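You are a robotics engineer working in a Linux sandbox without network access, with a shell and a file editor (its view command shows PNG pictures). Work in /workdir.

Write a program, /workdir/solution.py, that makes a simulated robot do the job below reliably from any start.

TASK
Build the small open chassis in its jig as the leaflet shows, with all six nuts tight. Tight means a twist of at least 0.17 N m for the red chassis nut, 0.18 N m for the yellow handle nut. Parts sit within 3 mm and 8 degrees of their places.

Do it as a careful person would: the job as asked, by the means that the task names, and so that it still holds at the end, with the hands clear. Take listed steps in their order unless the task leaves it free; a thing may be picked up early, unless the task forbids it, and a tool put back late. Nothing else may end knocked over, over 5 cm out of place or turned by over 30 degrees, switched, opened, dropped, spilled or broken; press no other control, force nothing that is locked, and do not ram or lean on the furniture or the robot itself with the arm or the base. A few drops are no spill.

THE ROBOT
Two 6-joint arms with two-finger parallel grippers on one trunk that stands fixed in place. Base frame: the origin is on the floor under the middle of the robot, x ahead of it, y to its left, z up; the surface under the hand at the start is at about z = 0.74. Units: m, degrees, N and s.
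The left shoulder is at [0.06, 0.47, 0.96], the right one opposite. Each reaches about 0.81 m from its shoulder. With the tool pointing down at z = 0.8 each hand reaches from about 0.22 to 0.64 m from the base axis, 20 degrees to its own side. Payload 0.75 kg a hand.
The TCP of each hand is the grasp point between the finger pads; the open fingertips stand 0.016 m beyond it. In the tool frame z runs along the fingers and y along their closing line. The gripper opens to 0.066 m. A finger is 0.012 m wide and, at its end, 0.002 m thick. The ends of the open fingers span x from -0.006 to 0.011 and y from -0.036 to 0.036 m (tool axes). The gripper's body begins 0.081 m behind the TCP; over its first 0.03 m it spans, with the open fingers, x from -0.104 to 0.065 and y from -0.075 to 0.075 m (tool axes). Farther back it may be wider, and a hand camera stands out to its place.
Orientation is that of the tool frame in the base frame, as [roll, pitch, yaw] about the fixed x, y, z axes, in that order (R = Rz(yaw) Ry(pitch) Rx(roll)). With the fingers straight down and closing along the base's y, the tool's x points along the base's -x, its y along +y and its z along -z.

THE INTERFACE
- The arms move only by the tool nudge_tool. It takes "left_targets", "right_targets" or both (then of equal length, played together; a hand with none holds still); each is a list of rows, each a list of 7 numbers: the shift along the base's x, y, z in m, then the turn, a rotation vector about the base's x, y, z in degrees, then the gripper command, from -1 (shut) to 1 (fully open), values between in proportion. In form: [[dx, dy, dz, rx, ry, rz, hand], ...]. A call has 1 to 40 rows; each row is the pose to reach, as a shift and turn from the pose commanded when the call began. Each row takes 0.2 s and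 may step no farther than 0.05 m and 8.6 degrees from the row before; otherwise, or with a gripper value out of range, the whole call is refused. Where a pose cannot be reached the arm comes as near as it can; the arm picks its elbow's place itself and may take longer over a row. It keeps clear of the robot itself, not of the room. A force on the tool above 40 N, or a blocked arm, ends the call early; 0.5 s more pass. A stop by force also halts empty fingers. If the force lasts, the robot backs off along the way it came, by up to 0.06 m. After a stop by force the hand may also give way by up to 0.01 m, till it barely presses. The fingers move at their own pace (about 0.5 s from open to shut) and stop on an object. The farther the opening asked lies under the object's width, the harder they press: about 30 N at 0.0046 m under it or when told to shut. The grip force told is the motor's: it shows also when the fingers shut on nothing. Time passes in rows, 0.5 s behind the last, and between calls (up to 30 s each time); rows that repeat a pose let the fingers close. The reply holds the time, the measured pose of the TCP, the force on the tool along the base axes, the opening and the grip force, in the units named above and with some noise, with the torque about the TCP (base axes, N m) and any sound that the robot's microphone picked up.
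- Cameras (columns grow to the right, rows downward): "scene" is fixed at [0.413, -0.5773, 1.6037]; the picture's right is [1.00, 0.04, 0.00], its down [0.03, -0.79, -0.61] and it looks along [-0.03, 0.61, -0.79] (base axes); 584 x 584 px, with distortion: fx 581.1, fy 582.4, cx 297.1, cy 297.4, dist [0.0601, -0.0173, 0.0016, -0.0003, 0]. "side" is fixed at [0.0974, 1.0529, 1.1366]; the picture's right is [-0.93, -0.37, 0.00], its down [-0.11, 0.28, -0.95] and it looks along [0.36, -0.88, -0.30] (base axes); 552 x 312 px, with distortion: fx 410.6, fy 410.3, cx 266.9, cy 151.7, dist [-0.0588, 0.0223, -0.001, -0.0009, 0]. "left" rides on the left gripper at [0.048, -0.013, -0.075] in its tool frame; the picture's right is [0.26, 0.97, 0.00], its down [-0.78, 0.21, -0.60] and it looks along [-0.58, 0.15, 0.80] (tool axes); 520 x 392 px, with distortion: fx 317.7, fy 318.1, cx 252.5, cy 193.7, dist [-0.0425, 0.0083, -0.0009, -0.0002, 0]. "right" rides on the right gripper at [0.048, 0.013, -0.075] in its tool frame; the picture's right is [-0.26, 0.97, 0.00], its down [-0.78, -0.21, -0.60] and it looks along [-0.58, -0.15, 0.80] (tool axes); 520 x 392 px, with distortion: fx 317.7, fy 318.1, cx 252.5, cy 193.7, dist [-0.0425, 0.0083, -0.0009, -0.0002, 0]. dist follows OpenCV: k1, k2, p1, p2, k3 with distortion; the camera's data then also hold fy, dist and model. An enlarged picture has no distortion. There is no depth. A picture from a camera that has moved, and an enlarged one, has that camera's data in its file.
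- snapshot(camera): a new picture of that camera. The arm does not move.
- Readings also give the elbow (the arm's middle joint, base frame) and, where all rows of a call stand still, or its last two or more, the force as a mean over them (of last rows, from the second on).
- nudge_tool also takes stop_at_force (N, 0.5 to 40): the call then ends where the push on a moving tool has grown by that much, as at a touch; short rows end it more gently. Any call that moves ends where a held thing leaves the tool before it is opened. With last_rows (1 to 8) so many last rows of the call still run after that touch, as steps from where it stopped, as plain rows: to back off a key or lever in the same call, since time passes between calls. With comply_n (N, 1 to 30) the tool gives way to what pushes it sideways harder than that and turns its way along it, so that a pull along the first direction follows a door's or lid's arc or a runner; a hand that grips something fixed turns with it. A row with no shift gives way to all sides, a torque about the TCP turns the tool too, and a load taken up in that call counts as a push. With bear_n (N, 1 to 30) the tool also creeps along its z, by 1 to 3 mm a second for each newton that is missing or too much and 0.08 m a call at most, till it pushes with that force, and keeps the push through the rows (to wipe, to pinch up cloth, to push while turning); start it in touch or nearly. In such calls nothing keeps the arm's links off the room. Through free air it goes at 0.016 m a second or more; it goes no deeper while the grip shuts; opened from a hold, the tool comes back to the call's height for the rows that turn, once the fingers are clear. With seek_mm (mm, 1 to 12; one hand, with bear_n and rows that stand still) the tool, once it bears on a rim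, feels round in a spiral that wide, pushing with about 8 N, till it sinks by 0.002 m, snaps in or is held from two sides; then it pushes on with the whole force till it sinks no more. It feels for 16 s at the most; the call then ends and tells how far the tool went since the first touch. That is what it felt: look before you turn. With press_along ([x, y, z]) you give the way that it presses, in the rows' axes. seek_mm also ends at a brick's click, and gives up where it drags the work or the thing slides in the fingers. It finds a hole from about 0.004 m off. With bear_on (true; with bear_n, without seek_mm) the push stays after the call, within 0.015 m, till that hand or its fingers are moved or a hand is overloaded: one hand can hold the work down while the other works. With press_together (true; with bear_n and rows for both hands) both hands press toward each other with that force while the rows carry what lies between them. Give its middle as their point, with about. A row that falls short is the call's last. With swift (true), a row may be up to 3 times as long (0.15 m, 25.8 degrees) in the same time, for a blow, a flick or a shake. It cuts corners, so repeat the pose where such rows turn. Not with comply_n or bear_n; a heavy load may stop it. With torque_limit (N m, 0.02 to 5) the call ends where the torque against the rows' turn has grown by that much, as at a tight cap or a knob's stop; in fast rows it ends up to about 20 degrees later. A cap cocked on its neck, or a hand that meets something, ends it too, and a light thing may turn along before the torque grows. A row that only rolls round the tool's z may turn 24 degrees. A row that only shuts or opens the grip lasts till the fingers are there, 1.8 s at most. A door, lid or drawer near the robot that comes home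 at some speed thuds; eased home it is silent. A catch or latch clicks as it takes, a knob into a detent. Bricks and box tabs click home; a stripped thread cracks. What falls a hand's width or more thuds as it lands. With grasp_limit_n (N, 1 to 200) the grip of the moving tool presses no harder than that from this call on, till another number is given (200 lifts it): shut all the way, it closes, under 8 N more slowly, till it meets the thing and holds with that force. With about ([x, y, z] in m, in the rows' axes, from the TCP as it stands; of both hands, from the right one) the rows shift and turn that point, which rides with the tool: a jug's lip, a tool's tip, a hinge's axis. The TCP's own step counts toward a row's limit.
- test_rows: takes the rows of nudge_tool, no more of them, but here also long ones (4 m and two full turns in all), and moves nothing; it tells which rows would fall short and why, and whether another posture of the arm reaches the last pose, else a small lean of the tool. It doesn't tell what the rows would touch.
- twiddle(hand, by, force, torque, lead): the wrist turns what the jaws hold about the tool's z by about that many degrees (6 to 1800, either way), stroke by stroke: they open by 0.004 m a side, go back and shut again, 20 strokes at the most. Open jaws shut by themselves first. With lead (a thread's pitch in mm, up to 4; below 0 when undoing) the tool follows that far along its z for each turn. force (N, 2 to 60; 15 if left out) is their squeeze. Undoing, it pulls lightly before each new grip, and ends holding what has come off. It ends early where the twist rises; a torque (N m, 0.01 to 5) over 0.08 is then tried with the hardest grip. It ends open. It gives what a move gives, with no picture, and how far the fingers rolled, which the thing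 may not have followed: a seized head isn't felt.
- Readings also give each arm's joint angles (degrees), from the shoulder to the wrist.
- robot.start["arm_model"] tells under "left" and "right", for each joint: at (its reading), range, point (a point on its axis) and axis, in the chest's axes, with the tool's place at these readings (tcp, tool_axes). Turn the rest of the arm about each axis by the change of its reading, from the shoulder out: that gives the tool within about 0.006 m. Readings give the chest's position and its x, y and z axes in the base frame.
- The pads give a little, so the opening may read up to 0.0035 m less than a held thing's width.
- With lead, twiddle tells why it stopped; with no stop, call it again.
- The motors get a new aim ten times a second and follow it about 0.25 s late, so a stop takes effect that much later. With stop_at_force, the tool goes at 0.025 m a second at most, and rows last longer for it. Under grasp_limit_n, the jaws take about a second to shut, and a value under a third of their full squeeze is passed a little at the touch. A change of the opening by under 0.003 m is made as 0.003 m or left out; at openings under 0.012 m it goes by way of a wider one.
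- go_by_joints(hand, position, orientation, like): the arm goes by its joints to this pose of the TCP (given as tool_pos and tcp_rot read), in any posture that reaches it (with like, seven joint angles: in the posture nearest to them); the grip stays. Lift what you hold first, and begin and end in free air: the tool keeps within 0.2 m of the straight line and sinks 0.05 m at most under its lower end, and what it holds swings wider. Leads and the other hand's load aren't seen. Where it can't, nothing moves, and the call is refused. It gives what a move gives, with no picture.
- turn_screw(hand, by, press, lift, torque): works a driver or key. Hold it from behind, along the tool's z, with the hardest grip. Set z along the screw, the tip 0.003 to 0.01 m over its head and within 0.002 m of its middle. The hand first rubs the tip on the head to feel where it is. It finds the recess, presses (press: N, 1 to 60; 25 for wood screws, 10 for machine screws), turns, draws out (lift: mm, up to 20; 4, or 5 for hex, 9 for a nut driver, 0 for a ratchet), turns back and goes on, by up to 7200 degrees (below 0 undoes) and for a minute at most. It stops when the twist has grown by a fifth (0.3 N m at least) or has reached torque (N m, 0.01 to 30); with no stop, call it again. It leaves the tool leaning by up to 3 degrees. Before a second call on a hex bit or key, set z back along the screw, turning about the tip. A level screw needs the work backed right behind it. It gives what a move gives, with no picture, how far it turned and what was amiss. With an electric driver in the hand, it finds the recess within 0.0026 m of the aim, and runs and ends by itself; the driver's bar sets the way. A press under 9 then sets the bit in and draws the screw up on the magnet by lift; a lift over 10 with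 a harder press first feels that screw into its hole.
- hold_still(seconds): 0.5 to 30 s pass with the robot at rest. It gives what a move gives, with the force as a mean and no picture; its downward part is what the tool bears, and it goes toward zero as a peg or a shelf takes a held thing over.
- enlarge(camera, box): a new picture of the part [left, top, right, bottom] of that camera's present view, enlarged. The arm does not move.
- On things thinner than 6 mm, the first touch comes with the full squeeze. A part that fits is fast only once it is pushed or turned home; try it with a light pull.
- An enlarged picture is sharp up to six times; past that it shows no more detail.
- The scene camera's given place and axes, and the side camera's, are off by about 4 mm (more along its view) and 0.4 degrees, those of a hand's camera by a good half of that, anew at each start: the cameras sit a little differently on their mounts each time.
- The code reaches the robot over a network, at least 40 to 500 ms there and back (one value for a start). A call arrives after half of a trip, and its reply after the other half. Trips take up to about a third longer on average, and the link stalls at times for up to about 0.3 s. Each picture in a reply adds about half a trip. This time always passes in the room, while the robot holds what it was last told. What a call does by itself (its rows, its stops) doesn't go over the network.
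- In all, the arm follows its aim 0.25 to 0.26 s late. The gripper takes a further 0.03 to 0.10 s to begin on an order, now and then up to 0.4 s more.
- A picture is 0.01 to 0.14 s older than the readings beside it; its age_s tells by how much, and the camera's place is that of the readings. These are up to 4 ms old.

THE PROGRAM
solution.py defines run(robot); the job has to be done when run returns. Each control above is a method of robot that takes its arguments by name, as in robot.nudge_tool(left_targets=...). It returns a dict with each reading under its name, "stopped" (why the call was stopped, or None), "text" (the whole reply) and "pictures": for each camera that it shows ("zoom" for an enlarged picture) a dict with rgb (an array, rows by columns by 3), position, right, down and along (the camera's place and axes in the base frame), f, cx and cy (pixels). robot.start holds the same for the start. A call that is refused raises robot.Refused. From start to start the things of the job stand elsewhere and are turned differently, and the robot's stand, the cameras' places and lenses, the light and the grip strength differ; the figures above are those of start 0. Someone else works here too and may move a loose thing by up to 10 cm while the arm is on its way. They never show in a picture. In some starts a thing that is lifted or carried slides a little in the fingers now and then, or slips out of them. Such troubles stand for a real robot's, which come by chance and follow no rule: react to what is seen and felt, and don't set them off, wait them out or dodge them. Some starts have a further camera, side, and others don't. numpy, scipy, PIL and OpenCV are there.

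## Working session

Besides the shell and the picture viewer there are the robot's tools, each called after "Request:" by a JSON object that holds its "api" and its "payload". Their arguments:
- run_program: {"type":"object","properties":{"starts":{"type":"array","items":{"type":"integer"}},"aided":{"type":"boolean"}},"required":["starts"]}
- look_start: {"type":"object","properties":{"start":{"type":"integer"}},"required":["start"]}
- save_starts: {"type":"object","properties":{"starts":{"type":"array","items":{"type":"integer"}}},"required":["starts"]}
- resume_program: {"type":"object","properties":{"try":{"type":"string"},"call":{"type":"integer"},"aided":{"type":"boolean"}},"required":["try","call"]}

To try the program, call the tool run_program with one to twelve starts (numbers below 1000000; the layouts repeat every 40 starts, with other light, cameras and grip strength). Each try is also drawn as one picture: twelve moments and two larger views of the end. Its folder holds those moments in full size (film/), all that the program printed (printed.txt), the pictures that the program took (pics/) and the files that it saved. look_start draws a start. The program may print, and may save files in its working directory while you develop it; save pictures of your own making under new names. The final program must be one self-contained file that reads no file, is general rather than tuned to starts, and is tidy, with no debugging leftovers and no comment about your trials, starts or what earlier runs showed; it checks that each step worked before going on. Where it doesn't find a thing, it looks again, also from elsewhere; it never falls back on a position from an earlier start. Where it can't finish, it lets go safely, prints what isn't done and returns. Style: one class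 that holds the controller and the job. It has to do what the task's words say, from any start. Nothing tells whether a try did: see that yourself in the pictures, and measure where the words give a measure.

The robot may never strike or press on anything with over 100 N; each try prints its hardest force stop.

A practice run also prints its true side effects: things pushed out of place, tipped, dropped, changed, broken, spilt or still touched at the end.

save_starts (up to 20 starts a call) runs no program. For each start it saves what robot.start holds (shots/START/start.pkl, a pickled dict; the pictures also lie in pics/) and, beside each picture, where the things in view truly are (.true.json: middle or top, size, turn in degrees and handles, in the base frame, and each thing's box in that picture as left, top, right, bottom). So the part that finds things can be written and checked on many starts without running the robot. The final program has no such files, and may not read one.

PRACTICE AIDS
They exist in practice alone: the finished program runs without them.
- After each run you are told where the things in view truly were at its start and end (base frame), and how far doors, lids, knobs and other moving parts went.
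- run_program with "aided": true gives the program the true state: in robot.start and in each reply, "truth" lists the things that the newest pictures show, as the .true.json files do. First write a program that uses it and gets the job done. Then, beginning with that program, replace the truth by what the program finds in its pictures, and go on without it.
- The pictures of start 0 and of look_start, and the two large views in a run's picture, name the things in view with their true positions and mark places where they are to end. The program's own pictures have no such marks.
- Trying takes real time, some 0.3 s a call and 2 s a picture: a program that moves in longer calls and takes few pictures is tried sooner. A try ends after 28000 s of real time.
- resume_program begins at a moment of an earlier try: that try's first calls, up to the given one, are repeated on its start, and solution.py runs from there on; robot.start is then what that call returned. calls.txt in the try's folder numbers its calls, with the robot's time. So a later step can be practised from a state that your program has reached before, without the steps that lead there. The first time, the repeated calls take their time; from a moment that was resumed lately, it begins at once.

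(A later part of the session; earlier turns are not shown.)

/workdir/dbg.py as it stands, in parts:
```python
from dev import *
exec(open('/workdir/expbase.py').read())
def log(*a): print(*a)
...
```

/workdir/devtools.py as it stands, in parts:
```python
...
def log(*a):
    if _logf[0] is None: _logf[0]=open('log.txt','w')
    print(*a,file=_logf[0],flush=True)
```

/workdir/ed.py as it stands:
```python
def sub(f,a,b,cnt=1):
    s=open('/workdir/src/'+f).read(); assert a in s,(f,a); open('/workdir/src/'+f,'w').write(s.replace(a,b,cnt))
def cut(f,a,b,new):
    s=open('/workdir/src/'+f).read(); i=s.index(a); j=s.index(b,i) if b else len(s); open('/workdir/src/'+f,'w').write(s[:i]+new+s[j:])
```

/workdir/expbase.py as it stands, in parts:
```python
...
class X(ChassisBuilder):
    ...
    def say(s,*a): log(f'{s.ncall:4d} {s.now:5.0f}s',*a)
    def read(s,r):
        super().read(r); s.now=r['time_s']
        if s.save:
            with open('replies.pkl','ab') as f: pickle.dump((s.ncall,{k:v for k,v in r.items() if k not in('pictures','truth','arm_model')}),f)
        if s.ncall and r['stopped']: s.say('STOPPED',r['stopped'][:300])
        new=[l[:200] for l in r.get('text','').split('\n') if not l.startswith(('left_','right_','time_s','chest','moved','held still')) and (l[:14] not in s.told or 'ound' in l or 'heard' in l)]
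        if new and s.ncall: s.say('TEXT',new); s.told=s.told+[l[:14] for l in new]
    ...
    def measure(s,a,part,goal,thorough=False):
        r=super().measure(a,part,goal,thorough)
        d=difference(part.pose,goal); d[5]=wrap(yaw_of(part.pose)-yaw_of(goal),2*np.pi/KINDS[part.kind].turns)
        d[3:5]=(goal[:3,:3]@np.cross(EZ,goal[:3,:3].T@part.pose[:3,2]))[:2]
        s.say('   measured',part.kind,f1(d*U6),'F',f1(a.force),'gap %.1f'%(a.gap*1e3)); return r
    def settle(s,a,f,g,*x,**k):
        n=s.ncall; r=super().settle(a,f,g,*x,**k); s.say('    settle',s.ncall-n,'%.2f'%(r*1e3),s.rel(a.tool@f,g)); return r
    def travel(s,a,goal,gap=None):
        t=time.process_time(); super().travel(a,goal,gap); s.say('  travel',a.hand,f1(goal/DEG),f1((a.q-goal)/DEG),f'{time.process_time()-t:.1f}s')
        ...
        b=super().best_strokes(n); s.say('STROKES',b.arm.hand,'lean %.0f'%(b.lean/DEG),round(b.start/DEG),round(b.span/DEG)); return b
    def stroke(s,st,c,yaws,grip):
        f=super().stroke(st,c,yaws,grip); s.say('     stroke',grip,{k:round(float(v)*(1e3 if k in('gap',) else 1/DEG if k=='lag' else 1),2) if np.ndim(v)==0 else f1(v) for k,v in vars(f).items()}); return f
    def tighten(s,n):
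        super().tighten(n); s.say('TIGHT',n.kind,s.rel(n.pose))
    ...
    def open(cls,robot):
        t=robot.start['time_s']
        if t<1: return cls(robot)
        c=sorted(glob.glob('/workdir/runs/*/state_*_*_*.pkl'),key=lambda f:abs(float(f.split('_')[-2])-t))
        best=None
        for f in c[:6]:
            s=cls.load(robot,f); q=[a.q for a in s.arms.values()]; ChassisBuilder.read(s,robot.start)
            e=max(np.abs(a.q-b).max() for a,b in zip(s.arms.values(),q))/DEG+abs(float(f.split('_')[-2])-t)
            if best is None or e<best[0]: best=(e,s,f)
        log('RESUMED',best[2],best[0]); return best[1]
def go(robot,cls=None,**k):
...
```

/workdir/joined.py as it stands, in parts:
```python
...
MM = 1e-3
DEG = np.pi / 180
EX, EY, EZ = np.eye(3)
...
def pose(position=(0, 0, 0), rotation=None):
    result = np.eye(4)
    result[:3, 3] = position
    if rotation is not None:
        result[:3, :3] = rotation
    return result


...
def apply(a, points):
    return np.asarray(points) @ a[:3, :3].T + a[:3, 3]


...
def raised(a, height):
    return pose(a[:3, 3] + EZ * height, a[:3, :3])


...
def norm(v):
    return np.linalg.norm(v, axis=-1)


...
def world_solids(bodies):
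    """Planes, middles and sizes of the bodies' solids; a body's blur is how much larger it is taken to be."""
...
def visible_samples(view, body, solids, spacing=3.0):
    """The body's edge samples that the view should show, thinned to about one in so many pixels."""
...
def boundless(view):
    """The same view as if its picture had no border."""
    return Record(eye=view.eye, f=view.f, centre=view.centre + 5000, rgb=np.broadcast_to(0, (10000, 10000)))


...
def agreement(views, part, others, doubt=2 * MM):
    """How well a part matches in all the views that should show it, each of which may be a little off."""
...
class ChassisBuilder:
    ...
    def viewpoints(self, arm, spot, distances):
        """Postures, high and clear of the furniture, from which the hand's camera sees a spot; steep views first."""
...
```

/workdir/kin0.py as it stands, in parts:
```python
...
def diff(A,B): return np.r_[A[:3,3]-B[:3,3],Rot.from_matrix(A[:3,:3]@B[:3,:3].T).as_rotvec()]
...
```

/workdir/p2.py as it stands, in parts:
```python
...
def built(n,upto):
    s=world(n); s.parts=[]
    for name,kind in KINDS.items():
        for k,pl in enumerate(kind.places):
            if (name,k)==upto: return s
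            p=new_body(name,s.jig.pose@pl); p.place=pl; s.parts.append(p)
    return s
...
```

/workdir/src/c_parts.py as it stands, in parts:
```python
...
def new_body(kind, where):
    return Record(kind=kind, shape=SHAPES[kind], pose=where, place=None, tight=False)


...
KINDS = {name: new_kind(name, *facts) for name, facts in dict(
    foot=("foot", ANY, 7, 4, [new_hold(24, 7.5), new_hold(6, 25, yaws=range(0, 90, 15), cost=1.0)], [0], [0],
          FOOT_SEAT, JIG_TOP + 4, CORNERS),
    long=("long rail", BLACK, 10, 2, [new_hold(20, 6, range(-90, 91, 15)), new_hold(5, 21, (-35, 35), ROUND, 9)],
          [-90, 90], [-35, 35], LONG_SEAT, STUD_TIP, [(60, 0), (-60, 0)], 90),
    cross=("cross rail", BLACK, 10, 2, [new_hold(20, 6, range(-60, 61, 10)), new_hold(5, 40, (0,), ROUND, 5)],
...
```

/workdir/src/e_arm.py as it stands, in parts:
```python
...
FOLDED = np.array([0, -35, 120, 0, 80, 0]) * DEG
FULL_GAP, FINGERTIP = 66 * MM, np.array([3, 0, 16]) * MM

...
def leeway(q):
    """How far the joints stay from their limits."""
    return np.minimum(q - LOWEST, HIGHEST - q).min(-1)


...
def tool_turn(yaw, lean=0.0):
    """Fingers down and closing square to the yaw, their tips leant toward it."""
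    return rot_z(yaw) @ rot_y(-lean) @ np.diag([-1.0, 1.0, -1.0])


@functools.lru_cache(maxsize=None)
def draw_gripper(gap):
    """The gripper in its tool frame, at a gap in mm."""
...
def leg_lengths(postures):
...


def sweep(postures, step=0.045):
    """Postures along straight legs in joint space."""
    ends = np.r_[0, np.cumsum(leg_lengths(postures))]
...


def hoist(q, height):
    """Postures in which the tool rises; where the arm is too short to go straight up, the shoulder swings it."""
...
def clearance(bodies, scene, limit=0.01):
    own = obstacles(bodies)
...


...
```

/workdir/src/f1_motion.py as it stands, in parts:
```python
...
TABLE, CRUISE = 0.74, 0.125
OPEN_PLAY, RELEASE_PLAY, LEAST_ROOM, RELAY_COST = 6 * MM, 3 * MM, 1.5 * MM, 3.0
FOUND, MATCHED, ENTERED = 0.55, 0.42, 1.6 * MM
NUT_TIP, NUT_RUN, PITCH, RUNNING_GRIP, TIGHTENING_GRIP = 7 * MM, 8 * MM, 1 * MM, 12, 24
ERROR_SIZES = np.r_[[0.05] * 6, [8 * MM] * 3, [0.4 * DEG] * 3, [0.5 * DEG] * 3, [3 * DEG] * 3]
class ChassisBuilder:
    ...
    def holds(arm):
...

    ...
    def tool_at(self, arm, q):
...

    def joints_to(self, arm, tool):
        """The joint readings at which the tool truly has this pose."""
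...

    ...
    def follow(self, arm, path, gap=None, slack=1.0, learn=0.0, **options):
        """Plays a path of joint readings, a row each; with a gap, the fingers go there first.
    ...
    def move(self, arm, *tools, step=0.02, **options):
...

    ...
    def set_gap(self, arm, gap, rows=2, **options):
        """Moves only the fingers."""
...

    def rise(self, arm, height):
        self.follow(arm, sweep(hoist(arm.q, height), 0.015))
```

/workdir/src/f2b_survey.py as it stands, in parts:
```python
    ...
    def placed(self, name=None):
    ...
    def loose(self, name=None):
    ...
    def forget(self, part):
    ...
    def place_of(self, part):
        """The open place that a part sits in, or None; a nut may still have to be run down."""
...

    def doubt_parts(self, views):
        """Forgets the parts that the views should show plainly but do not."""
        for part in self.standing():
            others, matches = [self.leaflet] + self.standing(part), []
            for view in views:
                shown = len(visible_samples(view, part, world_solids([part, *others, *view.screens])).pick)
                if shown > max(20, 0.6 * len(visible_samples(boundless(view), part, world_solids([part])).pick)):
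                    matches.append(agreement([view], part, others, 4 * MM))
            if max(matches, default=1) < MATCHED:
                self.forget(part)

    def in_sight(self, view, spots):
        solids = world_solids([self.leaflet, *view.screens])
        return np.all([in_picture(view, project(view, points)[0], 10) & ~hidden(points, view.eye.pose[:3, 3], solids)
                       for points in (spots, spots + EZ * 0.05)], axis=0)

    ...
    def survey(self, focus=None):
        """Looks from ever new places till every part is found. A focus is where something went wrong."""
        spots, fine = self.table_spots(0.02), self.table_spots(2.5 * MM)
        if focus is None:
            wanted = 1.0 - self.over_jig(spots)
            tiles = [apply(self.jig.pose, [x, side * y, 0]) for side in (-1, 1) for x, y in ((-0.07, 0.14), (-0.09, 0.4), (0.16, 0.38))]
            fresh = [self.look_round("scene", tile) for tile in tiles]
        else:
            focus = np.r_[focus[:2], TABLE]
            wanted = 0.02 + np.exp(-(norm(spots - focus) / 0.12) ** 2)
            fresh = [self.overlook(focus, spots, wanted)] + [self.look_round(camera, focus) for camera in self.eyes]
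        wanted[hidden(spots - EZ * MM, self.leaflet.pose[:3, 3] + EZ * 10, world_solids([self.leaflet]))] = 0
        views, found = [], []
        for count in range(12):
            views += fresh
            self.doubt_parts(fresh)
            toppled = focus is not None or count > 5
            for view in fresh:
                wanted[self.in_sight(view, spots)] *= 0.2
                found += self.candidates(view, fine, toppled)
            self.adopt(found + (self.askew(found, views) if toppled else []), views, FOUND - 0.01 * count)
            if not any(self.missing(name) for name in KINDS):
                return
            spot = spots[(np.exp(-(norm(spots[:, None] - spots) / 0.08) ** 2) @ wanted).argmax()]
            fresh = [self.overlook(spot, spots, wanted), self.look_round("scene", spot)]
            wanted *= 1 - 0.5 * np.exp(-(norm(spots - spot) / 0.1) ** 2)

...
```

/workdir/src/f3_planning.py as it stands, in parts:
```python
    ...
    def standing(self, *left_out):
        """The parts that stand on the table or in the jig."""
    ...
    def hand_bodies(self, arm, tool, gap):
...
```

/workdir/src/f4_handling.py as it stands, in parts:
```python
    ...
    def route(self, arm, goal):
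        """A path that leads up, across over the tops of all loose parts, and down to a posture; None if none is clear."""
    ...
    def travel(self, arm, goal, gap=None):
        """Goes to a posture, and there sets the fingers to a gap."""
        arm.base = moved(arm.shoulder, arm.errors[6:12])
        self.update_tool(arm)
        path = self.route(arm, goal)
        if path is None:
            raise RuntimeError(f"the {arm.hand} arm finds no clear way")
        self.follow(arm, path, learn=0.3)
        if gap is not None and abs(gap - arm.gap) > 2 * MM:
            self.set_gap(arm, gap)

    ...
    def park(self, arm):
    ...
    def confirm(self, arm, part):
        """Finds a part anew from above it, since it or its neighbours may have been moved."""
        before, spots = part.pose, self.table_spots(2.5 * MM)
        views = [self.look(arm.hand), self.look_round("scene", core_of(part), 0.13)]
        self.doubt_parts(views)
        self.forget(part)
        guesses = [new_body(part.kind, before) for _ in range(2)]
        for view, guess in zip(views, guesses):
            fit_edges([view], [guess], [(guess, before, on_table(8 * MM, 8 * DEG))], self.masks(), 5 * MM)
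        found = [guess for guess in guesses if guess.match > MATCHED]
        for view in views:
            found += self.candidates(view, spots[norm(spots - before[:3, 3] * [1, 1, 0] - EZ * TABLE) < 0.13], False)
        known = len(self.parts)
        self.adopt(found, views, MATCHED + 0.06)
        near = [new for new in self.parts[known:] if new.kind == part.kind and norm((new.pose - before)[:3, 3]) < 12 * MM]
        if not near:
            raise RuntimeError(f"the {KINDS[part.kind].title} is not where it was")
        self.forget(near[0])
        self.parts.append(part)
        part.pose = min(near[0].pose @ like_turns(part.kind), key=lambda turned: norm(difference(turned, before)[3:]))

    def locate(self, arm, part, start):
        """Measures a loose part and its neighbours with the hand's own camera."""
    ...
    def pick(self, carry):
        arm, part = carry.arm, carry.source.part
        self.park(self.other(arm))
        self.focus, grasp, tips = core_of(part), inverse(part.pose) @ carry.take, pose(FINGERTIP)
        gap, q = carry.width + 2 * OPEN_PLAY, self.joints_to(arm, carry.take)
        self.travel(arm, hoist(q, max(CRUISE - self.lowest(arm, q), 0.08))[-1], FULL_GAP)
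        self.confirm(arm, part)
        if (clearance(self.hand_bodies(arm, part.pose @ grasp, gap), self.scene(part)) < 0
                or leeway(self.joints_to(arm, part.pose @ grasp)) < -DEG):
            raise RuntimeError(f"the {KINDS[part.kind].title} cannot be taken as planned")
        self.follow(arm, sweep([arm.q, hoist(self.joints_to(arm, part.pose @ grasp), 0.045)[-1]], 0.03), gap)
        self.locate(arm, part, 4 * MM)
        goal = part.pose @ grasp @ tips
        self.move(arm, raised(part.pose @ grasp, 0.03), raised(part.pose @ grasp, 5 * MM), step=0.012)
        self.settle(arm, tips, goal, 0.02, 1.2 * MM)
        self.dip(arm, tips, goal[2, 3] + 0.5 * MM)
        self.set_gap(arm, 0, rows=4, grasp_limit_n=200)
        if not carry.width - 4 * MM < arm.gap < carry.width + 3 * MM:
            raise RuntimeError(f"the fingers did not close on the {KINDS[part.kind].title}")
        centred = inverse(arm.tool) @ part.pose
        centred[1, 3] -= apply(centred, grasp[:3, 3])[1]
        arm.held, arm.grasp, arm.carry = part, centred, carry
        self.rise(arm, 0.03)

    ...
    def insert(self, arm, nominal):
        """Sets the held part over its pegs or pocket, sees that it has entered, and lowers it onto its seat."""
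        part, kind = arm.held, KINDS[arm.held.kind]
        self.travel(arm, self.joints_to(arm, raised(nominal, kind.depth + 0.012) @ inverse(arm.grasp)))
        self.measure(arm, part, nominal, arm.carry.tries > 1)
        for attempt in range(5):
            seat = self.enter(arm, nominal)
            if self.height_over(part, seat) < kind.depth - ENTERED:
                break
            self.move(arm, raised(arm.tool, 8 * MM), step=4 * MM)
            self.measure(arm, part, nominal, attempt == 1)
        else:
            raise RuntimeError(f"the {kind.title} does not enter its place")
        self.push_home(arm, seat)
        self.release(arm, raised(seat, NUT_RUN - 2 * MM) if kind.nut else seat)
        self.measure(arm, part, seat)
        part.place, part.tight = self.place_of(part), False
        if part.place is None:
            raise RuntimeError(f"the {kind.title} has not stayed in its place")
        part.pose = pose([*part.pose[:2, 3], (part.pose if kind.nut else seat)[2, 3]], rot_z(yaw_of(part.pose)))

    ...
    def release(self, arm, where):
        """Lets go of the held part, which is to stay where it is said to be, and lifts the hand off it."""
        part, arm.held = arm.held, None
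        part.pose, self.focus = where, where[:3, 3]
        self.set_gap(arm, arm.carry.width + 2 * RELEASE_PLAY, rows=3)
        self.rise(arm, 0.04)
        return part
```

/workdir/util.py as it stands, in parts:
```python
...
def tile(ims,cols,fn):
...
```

View /tmp/v.png

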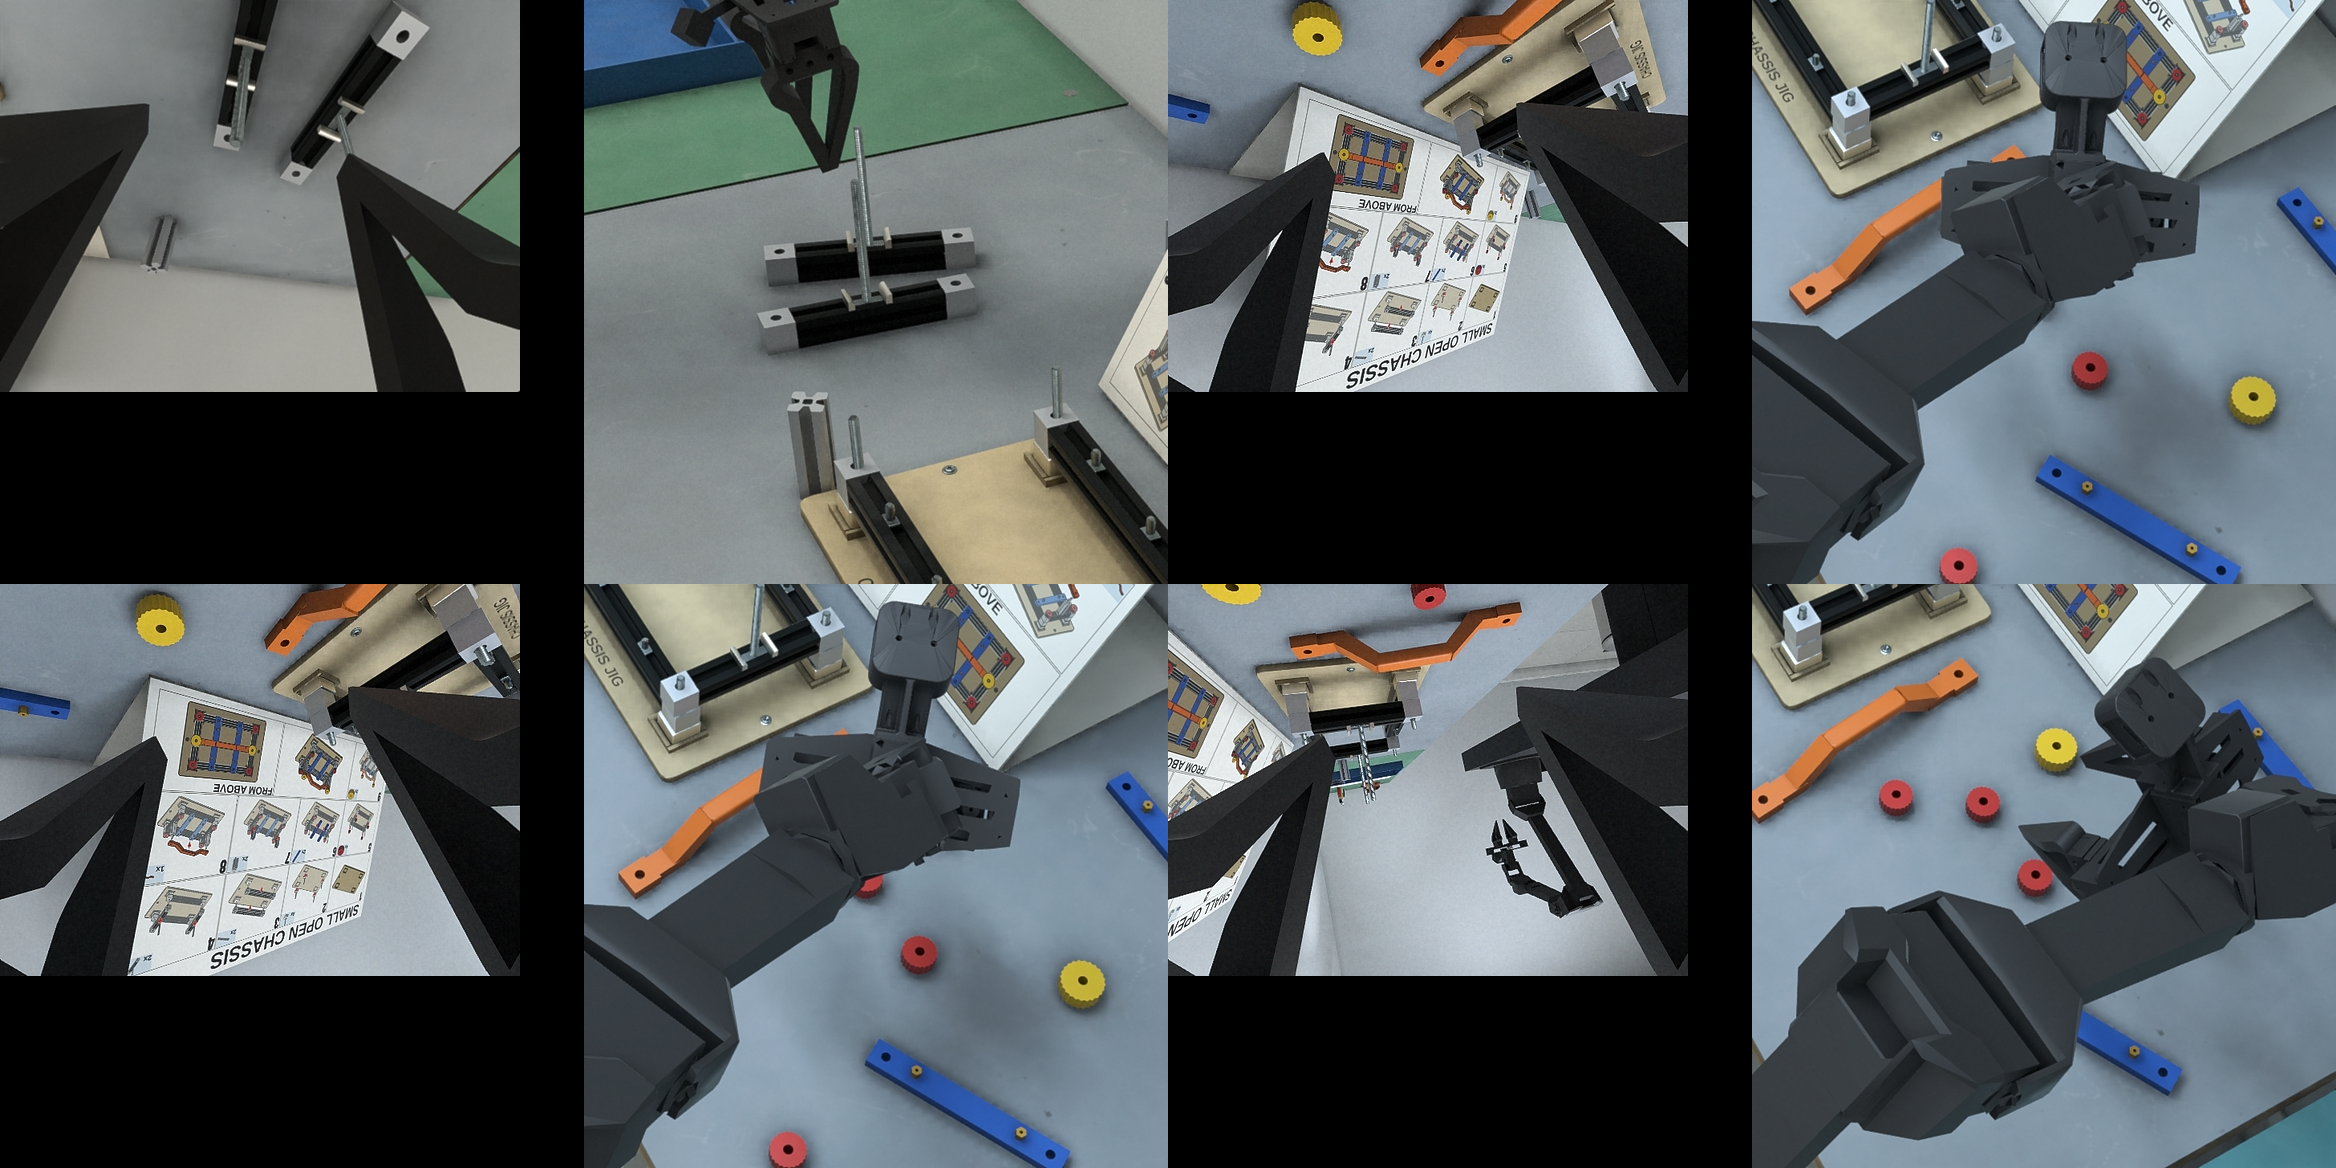

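```bash
cd /workdir && cat > src/f5_nuts.py <<'E'

    # ------------------------------------------------------------ turning nuts

    @staticmethod
    def nut_tools(centre, lean, yaws):
        """Tool poses round a nut whose underside is at the centre."""
        return [pose(centre + EZ * NUT_GRIP - turn @ PAD, turn) for turn in (tool_turn(yaw, lean) for yaw in yaws)]

    def best_strokes(self, nut):
        """The hand, the lean and the clockwise run of yaws for turning a nut: from one of its flats to the next
        if that can be, with room to spare if that can be too, and then as long as can be."""
        seat, scene, step = (self.jig.pose @ nut.place)[:3, 3], self.scene(nut), 2 * DEG
        gap, yaws, best = KINDS[nut.kind].holds[0].width + 7 * MM, -step * np.arange(180), Record(worth=10 * DEG, arm=None)
        for arm, lean in itertools.product(self.arms.values(), np.array([0, *range(10, 61, 5)]) * DEG):
            tools = self.nut_tools(seat + EZ * 3 * MM, lean, yaws)
            q = np.array([self.joints_to(arm, tool) for tool in tools])
            room = np.minimum(leeway(q) - 2 * DEG, (q[:, 2] - 28 * DEG) / 2) / DEG * MM
            room[np.abs(q - np.roll(q, 1, 0)).max(1) > 3 * step] = 0
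            for k in np.nonzero(room > 0)[0]:
                room[k] = min(room[k], clearance(self.hand_bodies(arm, tools[k], gap), scene) - 2 * MM)
            for margin in np.array([0, 1, 2, 3]) * MM:
                tight = np.nonzero(np.tile(room <= margin, 2))[0]
                k = np.diff(tight).argmax()
                span = (tight[k + 1] - tight[k] - 2) * step
                worth = min(span, FLAT) + margin / MM * 0.8 * DEG + 0.03 * span - 0.05 * lean
                if worth > best.worth:
                    best = Record(worth=worth, arm=arm, lean=lean, gap=gap, start=-step * (tight[k] + 1), span=span)
        if best.arm is None:
            raise RuntimeError(f"no hand can turn the {KINDS[nut.kind].title}")
        spare = best.span % FLAT if best.span > FLAT else 0
        best.start, best.span = best.start - spare / 2, best.span - spare
        return best

    def swing(self, strokes, centre, first, last, gap=None, **options):
        """Turns the hand about a nut from one angle of the stroke to another; tells the twist felt against it."""
        swift = bool(strokes.lean == 0 and abs(last - first) > 2 * FLAT)
        angles = np.linspace(first, last, int(abs(last - first) / ((21 if swift else 7.6) * DEG)) + 2)
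        path = [self.joints_to(strokes.arm, tool) for tool in self.nut_tools(centre, strokes.lean, strokes.start - angles)]
        self.follow(strokes.arm, path[gap is None:] + path[-1:], gap, swift=swift, **options)
        return strokes.arm.torque[2]

    def line_up(self, strokes, nut, angle):
        """Measures the nut and brings the open fingers round it, at an angle of the stroke."""
        self.measure(strokes.arm, nut, self.jig.pose @ nut.place)
        tool = self.nut_tools(nut.pose[:3, 3], strokes.lean, [strokes.start - angle])[0]
        self.move(strokes.arm, tool, step=8 * MM)
        self.expect(strokes.arm, tool, 5 * MM)

    def nut_height(self, nut):
        return nut.pose[2, 3] - (self.jig.pose @ nut.place)[2, 3]

    def run_down(self, strokes, nut):
        """Spins a nut down its thread with a light grip till it is nearly seated; the hand bears on it a little."""
        width, near = KINDS[nut.kind].holds[0].width, (0.6 + 0.6 * nut.tries) * MM
        for _ in range(12):
            count = int(min(self.nut_height(nut) - near, 2 * MM) / PITCH * 2 * np.pi / max(strokes.span, FLAT))
            if count < 1:
                return
            for _ in range(count):
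                self.swing(strokes, nut.pose[:3, 3] - EZ * BEARING, 0, strokes.span, 0, grasp_limit_n=RUNNING_GRIP)
                if strokes.arm.gap < 0.75 * width:
                    raise RuntimeError(f"the fingers have slipped off the {KINDS[nut.kind].title}")
                nut.pose = raised(nut.pose, -0.8 * PITCH * max(strokes.span, FLAT) / (2 * np.pi))
                self.swing(strokes, nut.pose[:3, 3], strokes.span, 0, strokes.gap)
            self.line_up(strokes, nut, 0)
        raise RuntimeError(f"the {KINDS[nut.kind].title} does not run down")

    def pull_tight(self, strokes, nut):
        """Turns a nut on in small steps with the hardest grip, till the twist beyond the joints' friction is ample,
        or the nut forces the fingers apart, or it has held against several strokes. Tells whether it came to that."""
        arm, centre, held = strokes.arm, nut.pose[:3, 3], 0
        steps = list(itertools.pairwise(np.linspace(0, strokes.span, int(strokes.span / (7.6 * DEG)) + 2)))
        friction = max(self.swing(strokes, centre, first, last) for first, last in steps[:6])
        self.swing(strokes, centre, steps[:6][-1][1], 0)
        for _ in range(int((self.nut_height(nut) + 0.8 * MM) / PITCH * 2 * np.pi / strokes.span) + 1):
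            self.set_gap(arm, 0, rows=3, grasp_limit_n=200)
            least, most = arm.gap, 0
            for first, last in steps:
                twist = self.swing(strokes, centre - EZ * BEARING, first, last) - friction
                least, most = min(least, arm.gap), max(most, twist)
                if twist > AMPLE_TWIST or (twist > FELT_TWIST and arm.gap > least + 0.6 * MM):
                    return True
                if arm.gap < 0.8 * KINDS[nut.kind].holds[0].width:
                    return False
            held += most > FELT_TWIST
            if held == 4:
                return True
            self.swing(strokes, centre, strokes.span, 0, strokes.gap)
        return False

    def tighten(self, nut):
        """Comes down on the nut in mid stroke, where there is most room, and turns it tight."""
        strokes, seat = self.best_strokes(nut), self.jig.pose @ nut.place
        arm, self.focus, middle = strokes.arm, seat[:3, 3], strokes.span / 2
        self.park(self.other(arm))
        tool = self.nut_tools(nut.pose[:3, 3], strokes.lean, [strokes.start - middle])[0]
        self.travel(arm, self.joints_to(arm, backed(tool, 0.035)), strokes.gap)
        self.line_up(strokes, nut, middle)
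        self.swing(strokes, nut.pose[:3, 3], middle, 0)
        self.line_up(strokes, nut, 0)
        try:
            self.run_down(strokes, nut)
            resisted = self.pull_tight(strokes, nut)
        finally:
            nut.tries += 1
        self.set_gap(arm, strokes.gap, rows=3)
        self.withdraw(arm)
        self.measure(arm, nut, seat)
        nut.tight = resisted and self.nut_height(nut) < (1 + 0.5 * nut.tries) * MM
        if not nut.tight:
            raise RuntimeError(f"the {KINDS[nut.kind].title} has not come tight")
E
python3 - <<'E'
from ed import *
import sys; print(sys.version)
sub('f1_motion.py','NUT_TIP, NUT_RUN, PITCH, RUNNING_GRIP, TIGHTENING_GRIP = 7 * MM, 8 * MM, 1 * MM, 12, 24','''NUT_GRIP, NUT_RUN, PITCH, FLAT, BEARING = 10.5 * MM, 8 * MM, 1 * MM, 45 * DEG, 2 * MM
RUNNING_GRIP, FELT_TWIST, AMPLE_TWIST = 12, 0.12, 0.28''')
sub('e_arm.py','FULL_GAP, FINGERTIP = 66 * MM, np.array([3, 0, 16]) * MM','FULL_GAP, FINGERTIP, PAD = 66 * MM, np.array([3, 0, 16]) * MM, np.array([3, 0, 13]) * MM')
sub('e_arm.py','''@functools.lru_cache(maxsize=None)
def draw_gripper''','''def backed(tool, distance):
    """A tool pose drawn up and back along the fingers, so that its camera still sees where they were."""
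    return pose(tool[:3, 3] + distance * (0.45 * EZ - 0.55 * tool[:3, 2]), tool[:3, :3])


@functools.lru_cache(maxsize=None)
def draw_gripper''')
sub('c_parts.py','place=None, tight=False)','place=None, tight=False, tries=0)')
sub('f1_motion.py','''        self.follow(arm, sweep(hoist(arm.q, height), 0.015))
''','''        self.follow(arm, sweep(hoist(arm.q, height), 0.015))

    def withdraw(self, arm):
        """Takes the open fingers off what they held."""
        tool = backed(arm.tool, 0.045)
        if leeway(self.joints_to(arm, tool)) > 2 * DEG:
            self.move(arm, tool, step=0.015)
        else:
            self.rise(arm, 0.04)

    @staticmethod
    def expect(arm, tool, tolerance):
        if norm((arm.tool - tool)[:3, 3]) > tolerance:
            raise RuntimeError(f"the {arm.hand} hand is held up on its way")
''')
sub('f3_planning.py','''        self.follow(arm, path, learn=0.3)
''','''        self.follow(arm, path, learn=0.3)
        self.expect(arm, self.tool_at(arm, goal), 0.012)
''')
sub('f4_handling.py','''        self.rise(arm, 0.04)
        return part''','''        self.withdraw(arm)
        return part''')
cut('f4_handling.py','        gap, q = carry.width + 2 * OPEN_PLAY, self.joints_to(arm, carry.take)','        self.settle(arm, tips, goal, 0.02','''        gap, q = carry.width + 2 * OPEN_PLAY, self.joints_to(arm, carry.take)
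        postures = sorted(self.viewpoints(arm, self.focus, (0.22, 0.27, 0.33)), key=lambda other: leg_lengths([q, other])[0])
        self.travel(arm, next((other for other in postures[:6] if self.route(arm, other)), hoist(q, CRUISE)[-1]), FULL_GAP)
        self.confirm(arm, part)
        if (clearance(self.hand_bodies(arm, part.pose @ grasp, gap), self.scene(part)) < 0
                or leeway(self.joints_to(arm, part.pose @ grasp)) < -DEG):
            raise RuntimeError(f"the {KINDS[part.kind].title} cannot be taken as planned")
        self.set_gap(arm, gap)
        self.travel(arm, self.joints_to(arm, backed(part.pose @ grasp, 0.048)))
        self.locate(arm, part, 4 * MM)
        goal = part.pose @ grasp @ tips
        self.move(arm, backed(part.pose @ grasp, 0.033), raised(part.pose @ grasp, 5 * MM), step=0.012)
        self.expect(arm, raised(part.pose @ grasp, 5 * MM), 6 * MM)
''')
sub('f4_handling.py','        self.doubt_parts(views)\n','        self.doubt_parts(self.loose(), views)\n')
sub('f4_handling.py','        part.place, part.tight = self.place_of(part), False','        part.place, part.tight, part.tries = self.place_of(part), False, 0')
sub('f2b_survey.py','            self.doubt_parts(fresh)','            self.doubt_parts([part for part in self.standing() if not self.covered(part)], fresh)')
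cut('f2b_survey.py','    def doubt_parts(','    def in_sight(','''    def covered(self, part):
        """Whether a placed part is held in its place by one that was put on it."""
        kind = KINDS[part.kind]
        points = apply(part.pose, np.vstack([kind.holes, kind.pegs]))[:, None, :2]
        return part.place is not None and any(norm(points - apply(other.pose, KINDS[other.kind].holes)[:, :2]).min() < 5 * MM
                                              for other in self.placed() if other.place[2, 3] > part.place[2, 3])

    def doubt_parts(self, parts, views):
        """Forgets those of the parts that the views should show plainly but do not."""
        for part in parts:
            others, matches = [self.leaflet] + self.standing(part), []
            for view in views:
                shown = visible_samples(view, part, world_solids([part, *others, *view.screens]))
                whole = visible_samples(boundless(view), part, world_solids([part]))
                if len(shown.pick) > max(20, 0.6 * len(whole.pick)) and shown.scale.mean() > 0.7 / MM:
                    matches.append(agreement([view], part, others, 4 * MM))
            if max(matches, default=1) < (MATCHED if part.place is None else 0.3):
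                self.forget(part)

''')
s=open('/workdir/expbase.py').read()
i=s.index('    def stroke(s,'); j=s.index('    def tighten(s,n)')
s=s[:i]+'''    felt=[]
    def swing(s,st,c,first,last,gap=None,**k):
        r=super().swing(st,c,first,last,gap,**k)
        if last>first: s.felt=s.felt+[f'{st.arm.gap*1e3:.1f}/{r*100:.0f}']
        if last<first and len(s.felt)>1 and gap is not None and st.arm.grip>-1 and s.fine or len(s.felt)>20: s.flush()
        return r
    fine=False
    def flush(s):
        if s.felt: s.say('     felt',' '.join(s.felt)); s.felt=[]
    def pull_tight(s,st,n):
        s.flush(); s.fine=True
        try: r=super().pull_tight(st,n)
        finally: s.flush(); s.fine=False
        s.say('PULLED',r); return r
'''+s[j:]
s=s.replace("        r=super().measure(a,part,goal,thorough)\n","        s.flush(); r=super().measure(a,part,goal,thorough)\n")
s=s.replace("        log('RESUMED'","        for p in best[1].parts: p.tries=getattr(p,'tries',0)\n        log('RESUMED'")
open('/workdir/expbase.py','w').write(s)
E
cat > p6.py <<'E'
from p2 import *
for n in map(int,sys.argv[1:]):
    s=built(n,None); s2=built(n,('carrier',0)); out=[]; t=time.time()
    for w,kind in ((s2,'red'),(s,'yellow')):
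        for nut in w.placed(kind):
            b=w.best_strokes(nut); out.append(f'{b.arm.hand[0]}{b.lean/DEG:.0f}:{b.start/DEG:.0f}/{b.span/DEG:.0f}({b.worth/DEG:.0f})')
    print(n,' '.join(out),round(time.time()-t))
E
OMP_NUM_THREADS=1 python3 p6.py 0 2 7 12 13 17 19 4
```

```text
3.13.15 (main, Aug  5 2026, 12:25:43) [GCC 15.3.0]
0 l0:-228/315(56) l30:-58/45(47) l0:-236/315(56) l0:-253/315(56) l0:-232/315(57) l10:-338/135(51) 12
2 l10:-354/90(48) r10:-255/135(49) l0:-250/315(56) r0:-156/315(56) l0:-244/315(57) r0:-160/315(57) 12
7 l35:-56/45(47) r0:-168/315(56) l0:-253/315(56) r0:-160/315(56) l20:-338/135(51) r0:-164/315(57) 12
12 l10:-320/135(50) l50:-52/32(30) l0:-236/315(56) l20:-340/135(51) l0:-232/315(57) l35:-359/90(49) 10
13 l40:-52/42(41) r40:-266/44(43) l0:-244/315(56) r0:-160/315(56) l25:-330/135(50) r25:-255/135(50) 10
17 l0:-226/315(56) l40:-50/45(44) l0:-232/315(56) l0:-248/315(56) l0:-228/315(57) l25:-356/90(50) 11
19 l10:-346/90(48) r50:-272/38(37) l0:-240/315(56) r15:-246/135(51) l0:-237/315(57) r35:-271/90(49) 10
4 l0:-243/315(56) r0:-158/315(55) l0:-251/315(56) r0:-148/315(56) l0:-247/315(57) r0:-154/315(57) 13Traceback (most recent call last):
  File "<stdin>", line 31, in <module>
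  File "/workdir/ed.py", line 2, in sub
    s=open('/workdir/src/'+f).read(); assert a in s,(f,a); open('/workdir/src/'+f,'w').write(s.replace(a,b,cnt))
                                             ^^^^^^
AssertionError: ('f3_planning.py', '        self.follow(arm, path, learn=0.3)\n')
```

```bash
cd /workdir && ls && wc -l src/*.py && grep -n "def travel\|def release\|def pick\|def confirm\|def survey\|def insert\|def doubt" src/*.py
```

```text
__pycache__
a1.py
build.py
cal1.py
cal2.py
cal3.py
cal_008_start0.pkl
cal_008_start2.pkl
dbg.py
dev.py
devtools.py
dimfit.py
dimparts.py
dims.py
dimshapes.py
dimviews.pkl
e10.py
e11.py
e12.py
ed.py
exp1.py
exp2.py
exp3.py
exp4.py
exp5.py
exp6.py
exp7.py
exp8.py
exp9.py
expbase.py
fing.py
jigs.pkl
joined.py
kin0.py
lag1.py
lag2.py
lag3.py
lag4.py
lag5.py
lag6.py
lg.sh
o1.py
p1.py
p2.py
p3.py
p4.py
p5.py
p6.py
pics
q1.py
q2.py
rect.py
runs
s1.py
s2.py
s3.py
s4.py
s5.py
shots
sk.py
solution.py
src
src_old1
st.py
start0
util.py
v1.py
v2.py
v3.py
    86 src/a_geom.py
   133 src/b_shapes.py
   178 src/c_parts.py
   255 src/d_vision.py
    94 src/d_vision2.py
   197 src/e_arm.py
   222 src/f1_motion.py
   129 src/f2_seeing.py
   143 src/f2b_survey.py
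   157 src/f3_planning.py
   238 src/f4_handling.py
   111 src/f5_nuts.py
    98 src/f6_job.py
  2041 total
src/f2b_survey.py:73:    def doubt_parts(self, views):
src/f2b_survey.py:107:    def survey(self, focus=None):
src/f4_handling.py:25:    def travel(self, arm, goal, gap=None):
src/f4_handling.py:65:    def confirm(self, arm, part):
src/f4_handling.py:135:    def pick(self, carry):
src/f4_handling.py:178:    def insert(self, arm, nominal):
src/f4_handling.py:231:    def release(self, arm, where):
```

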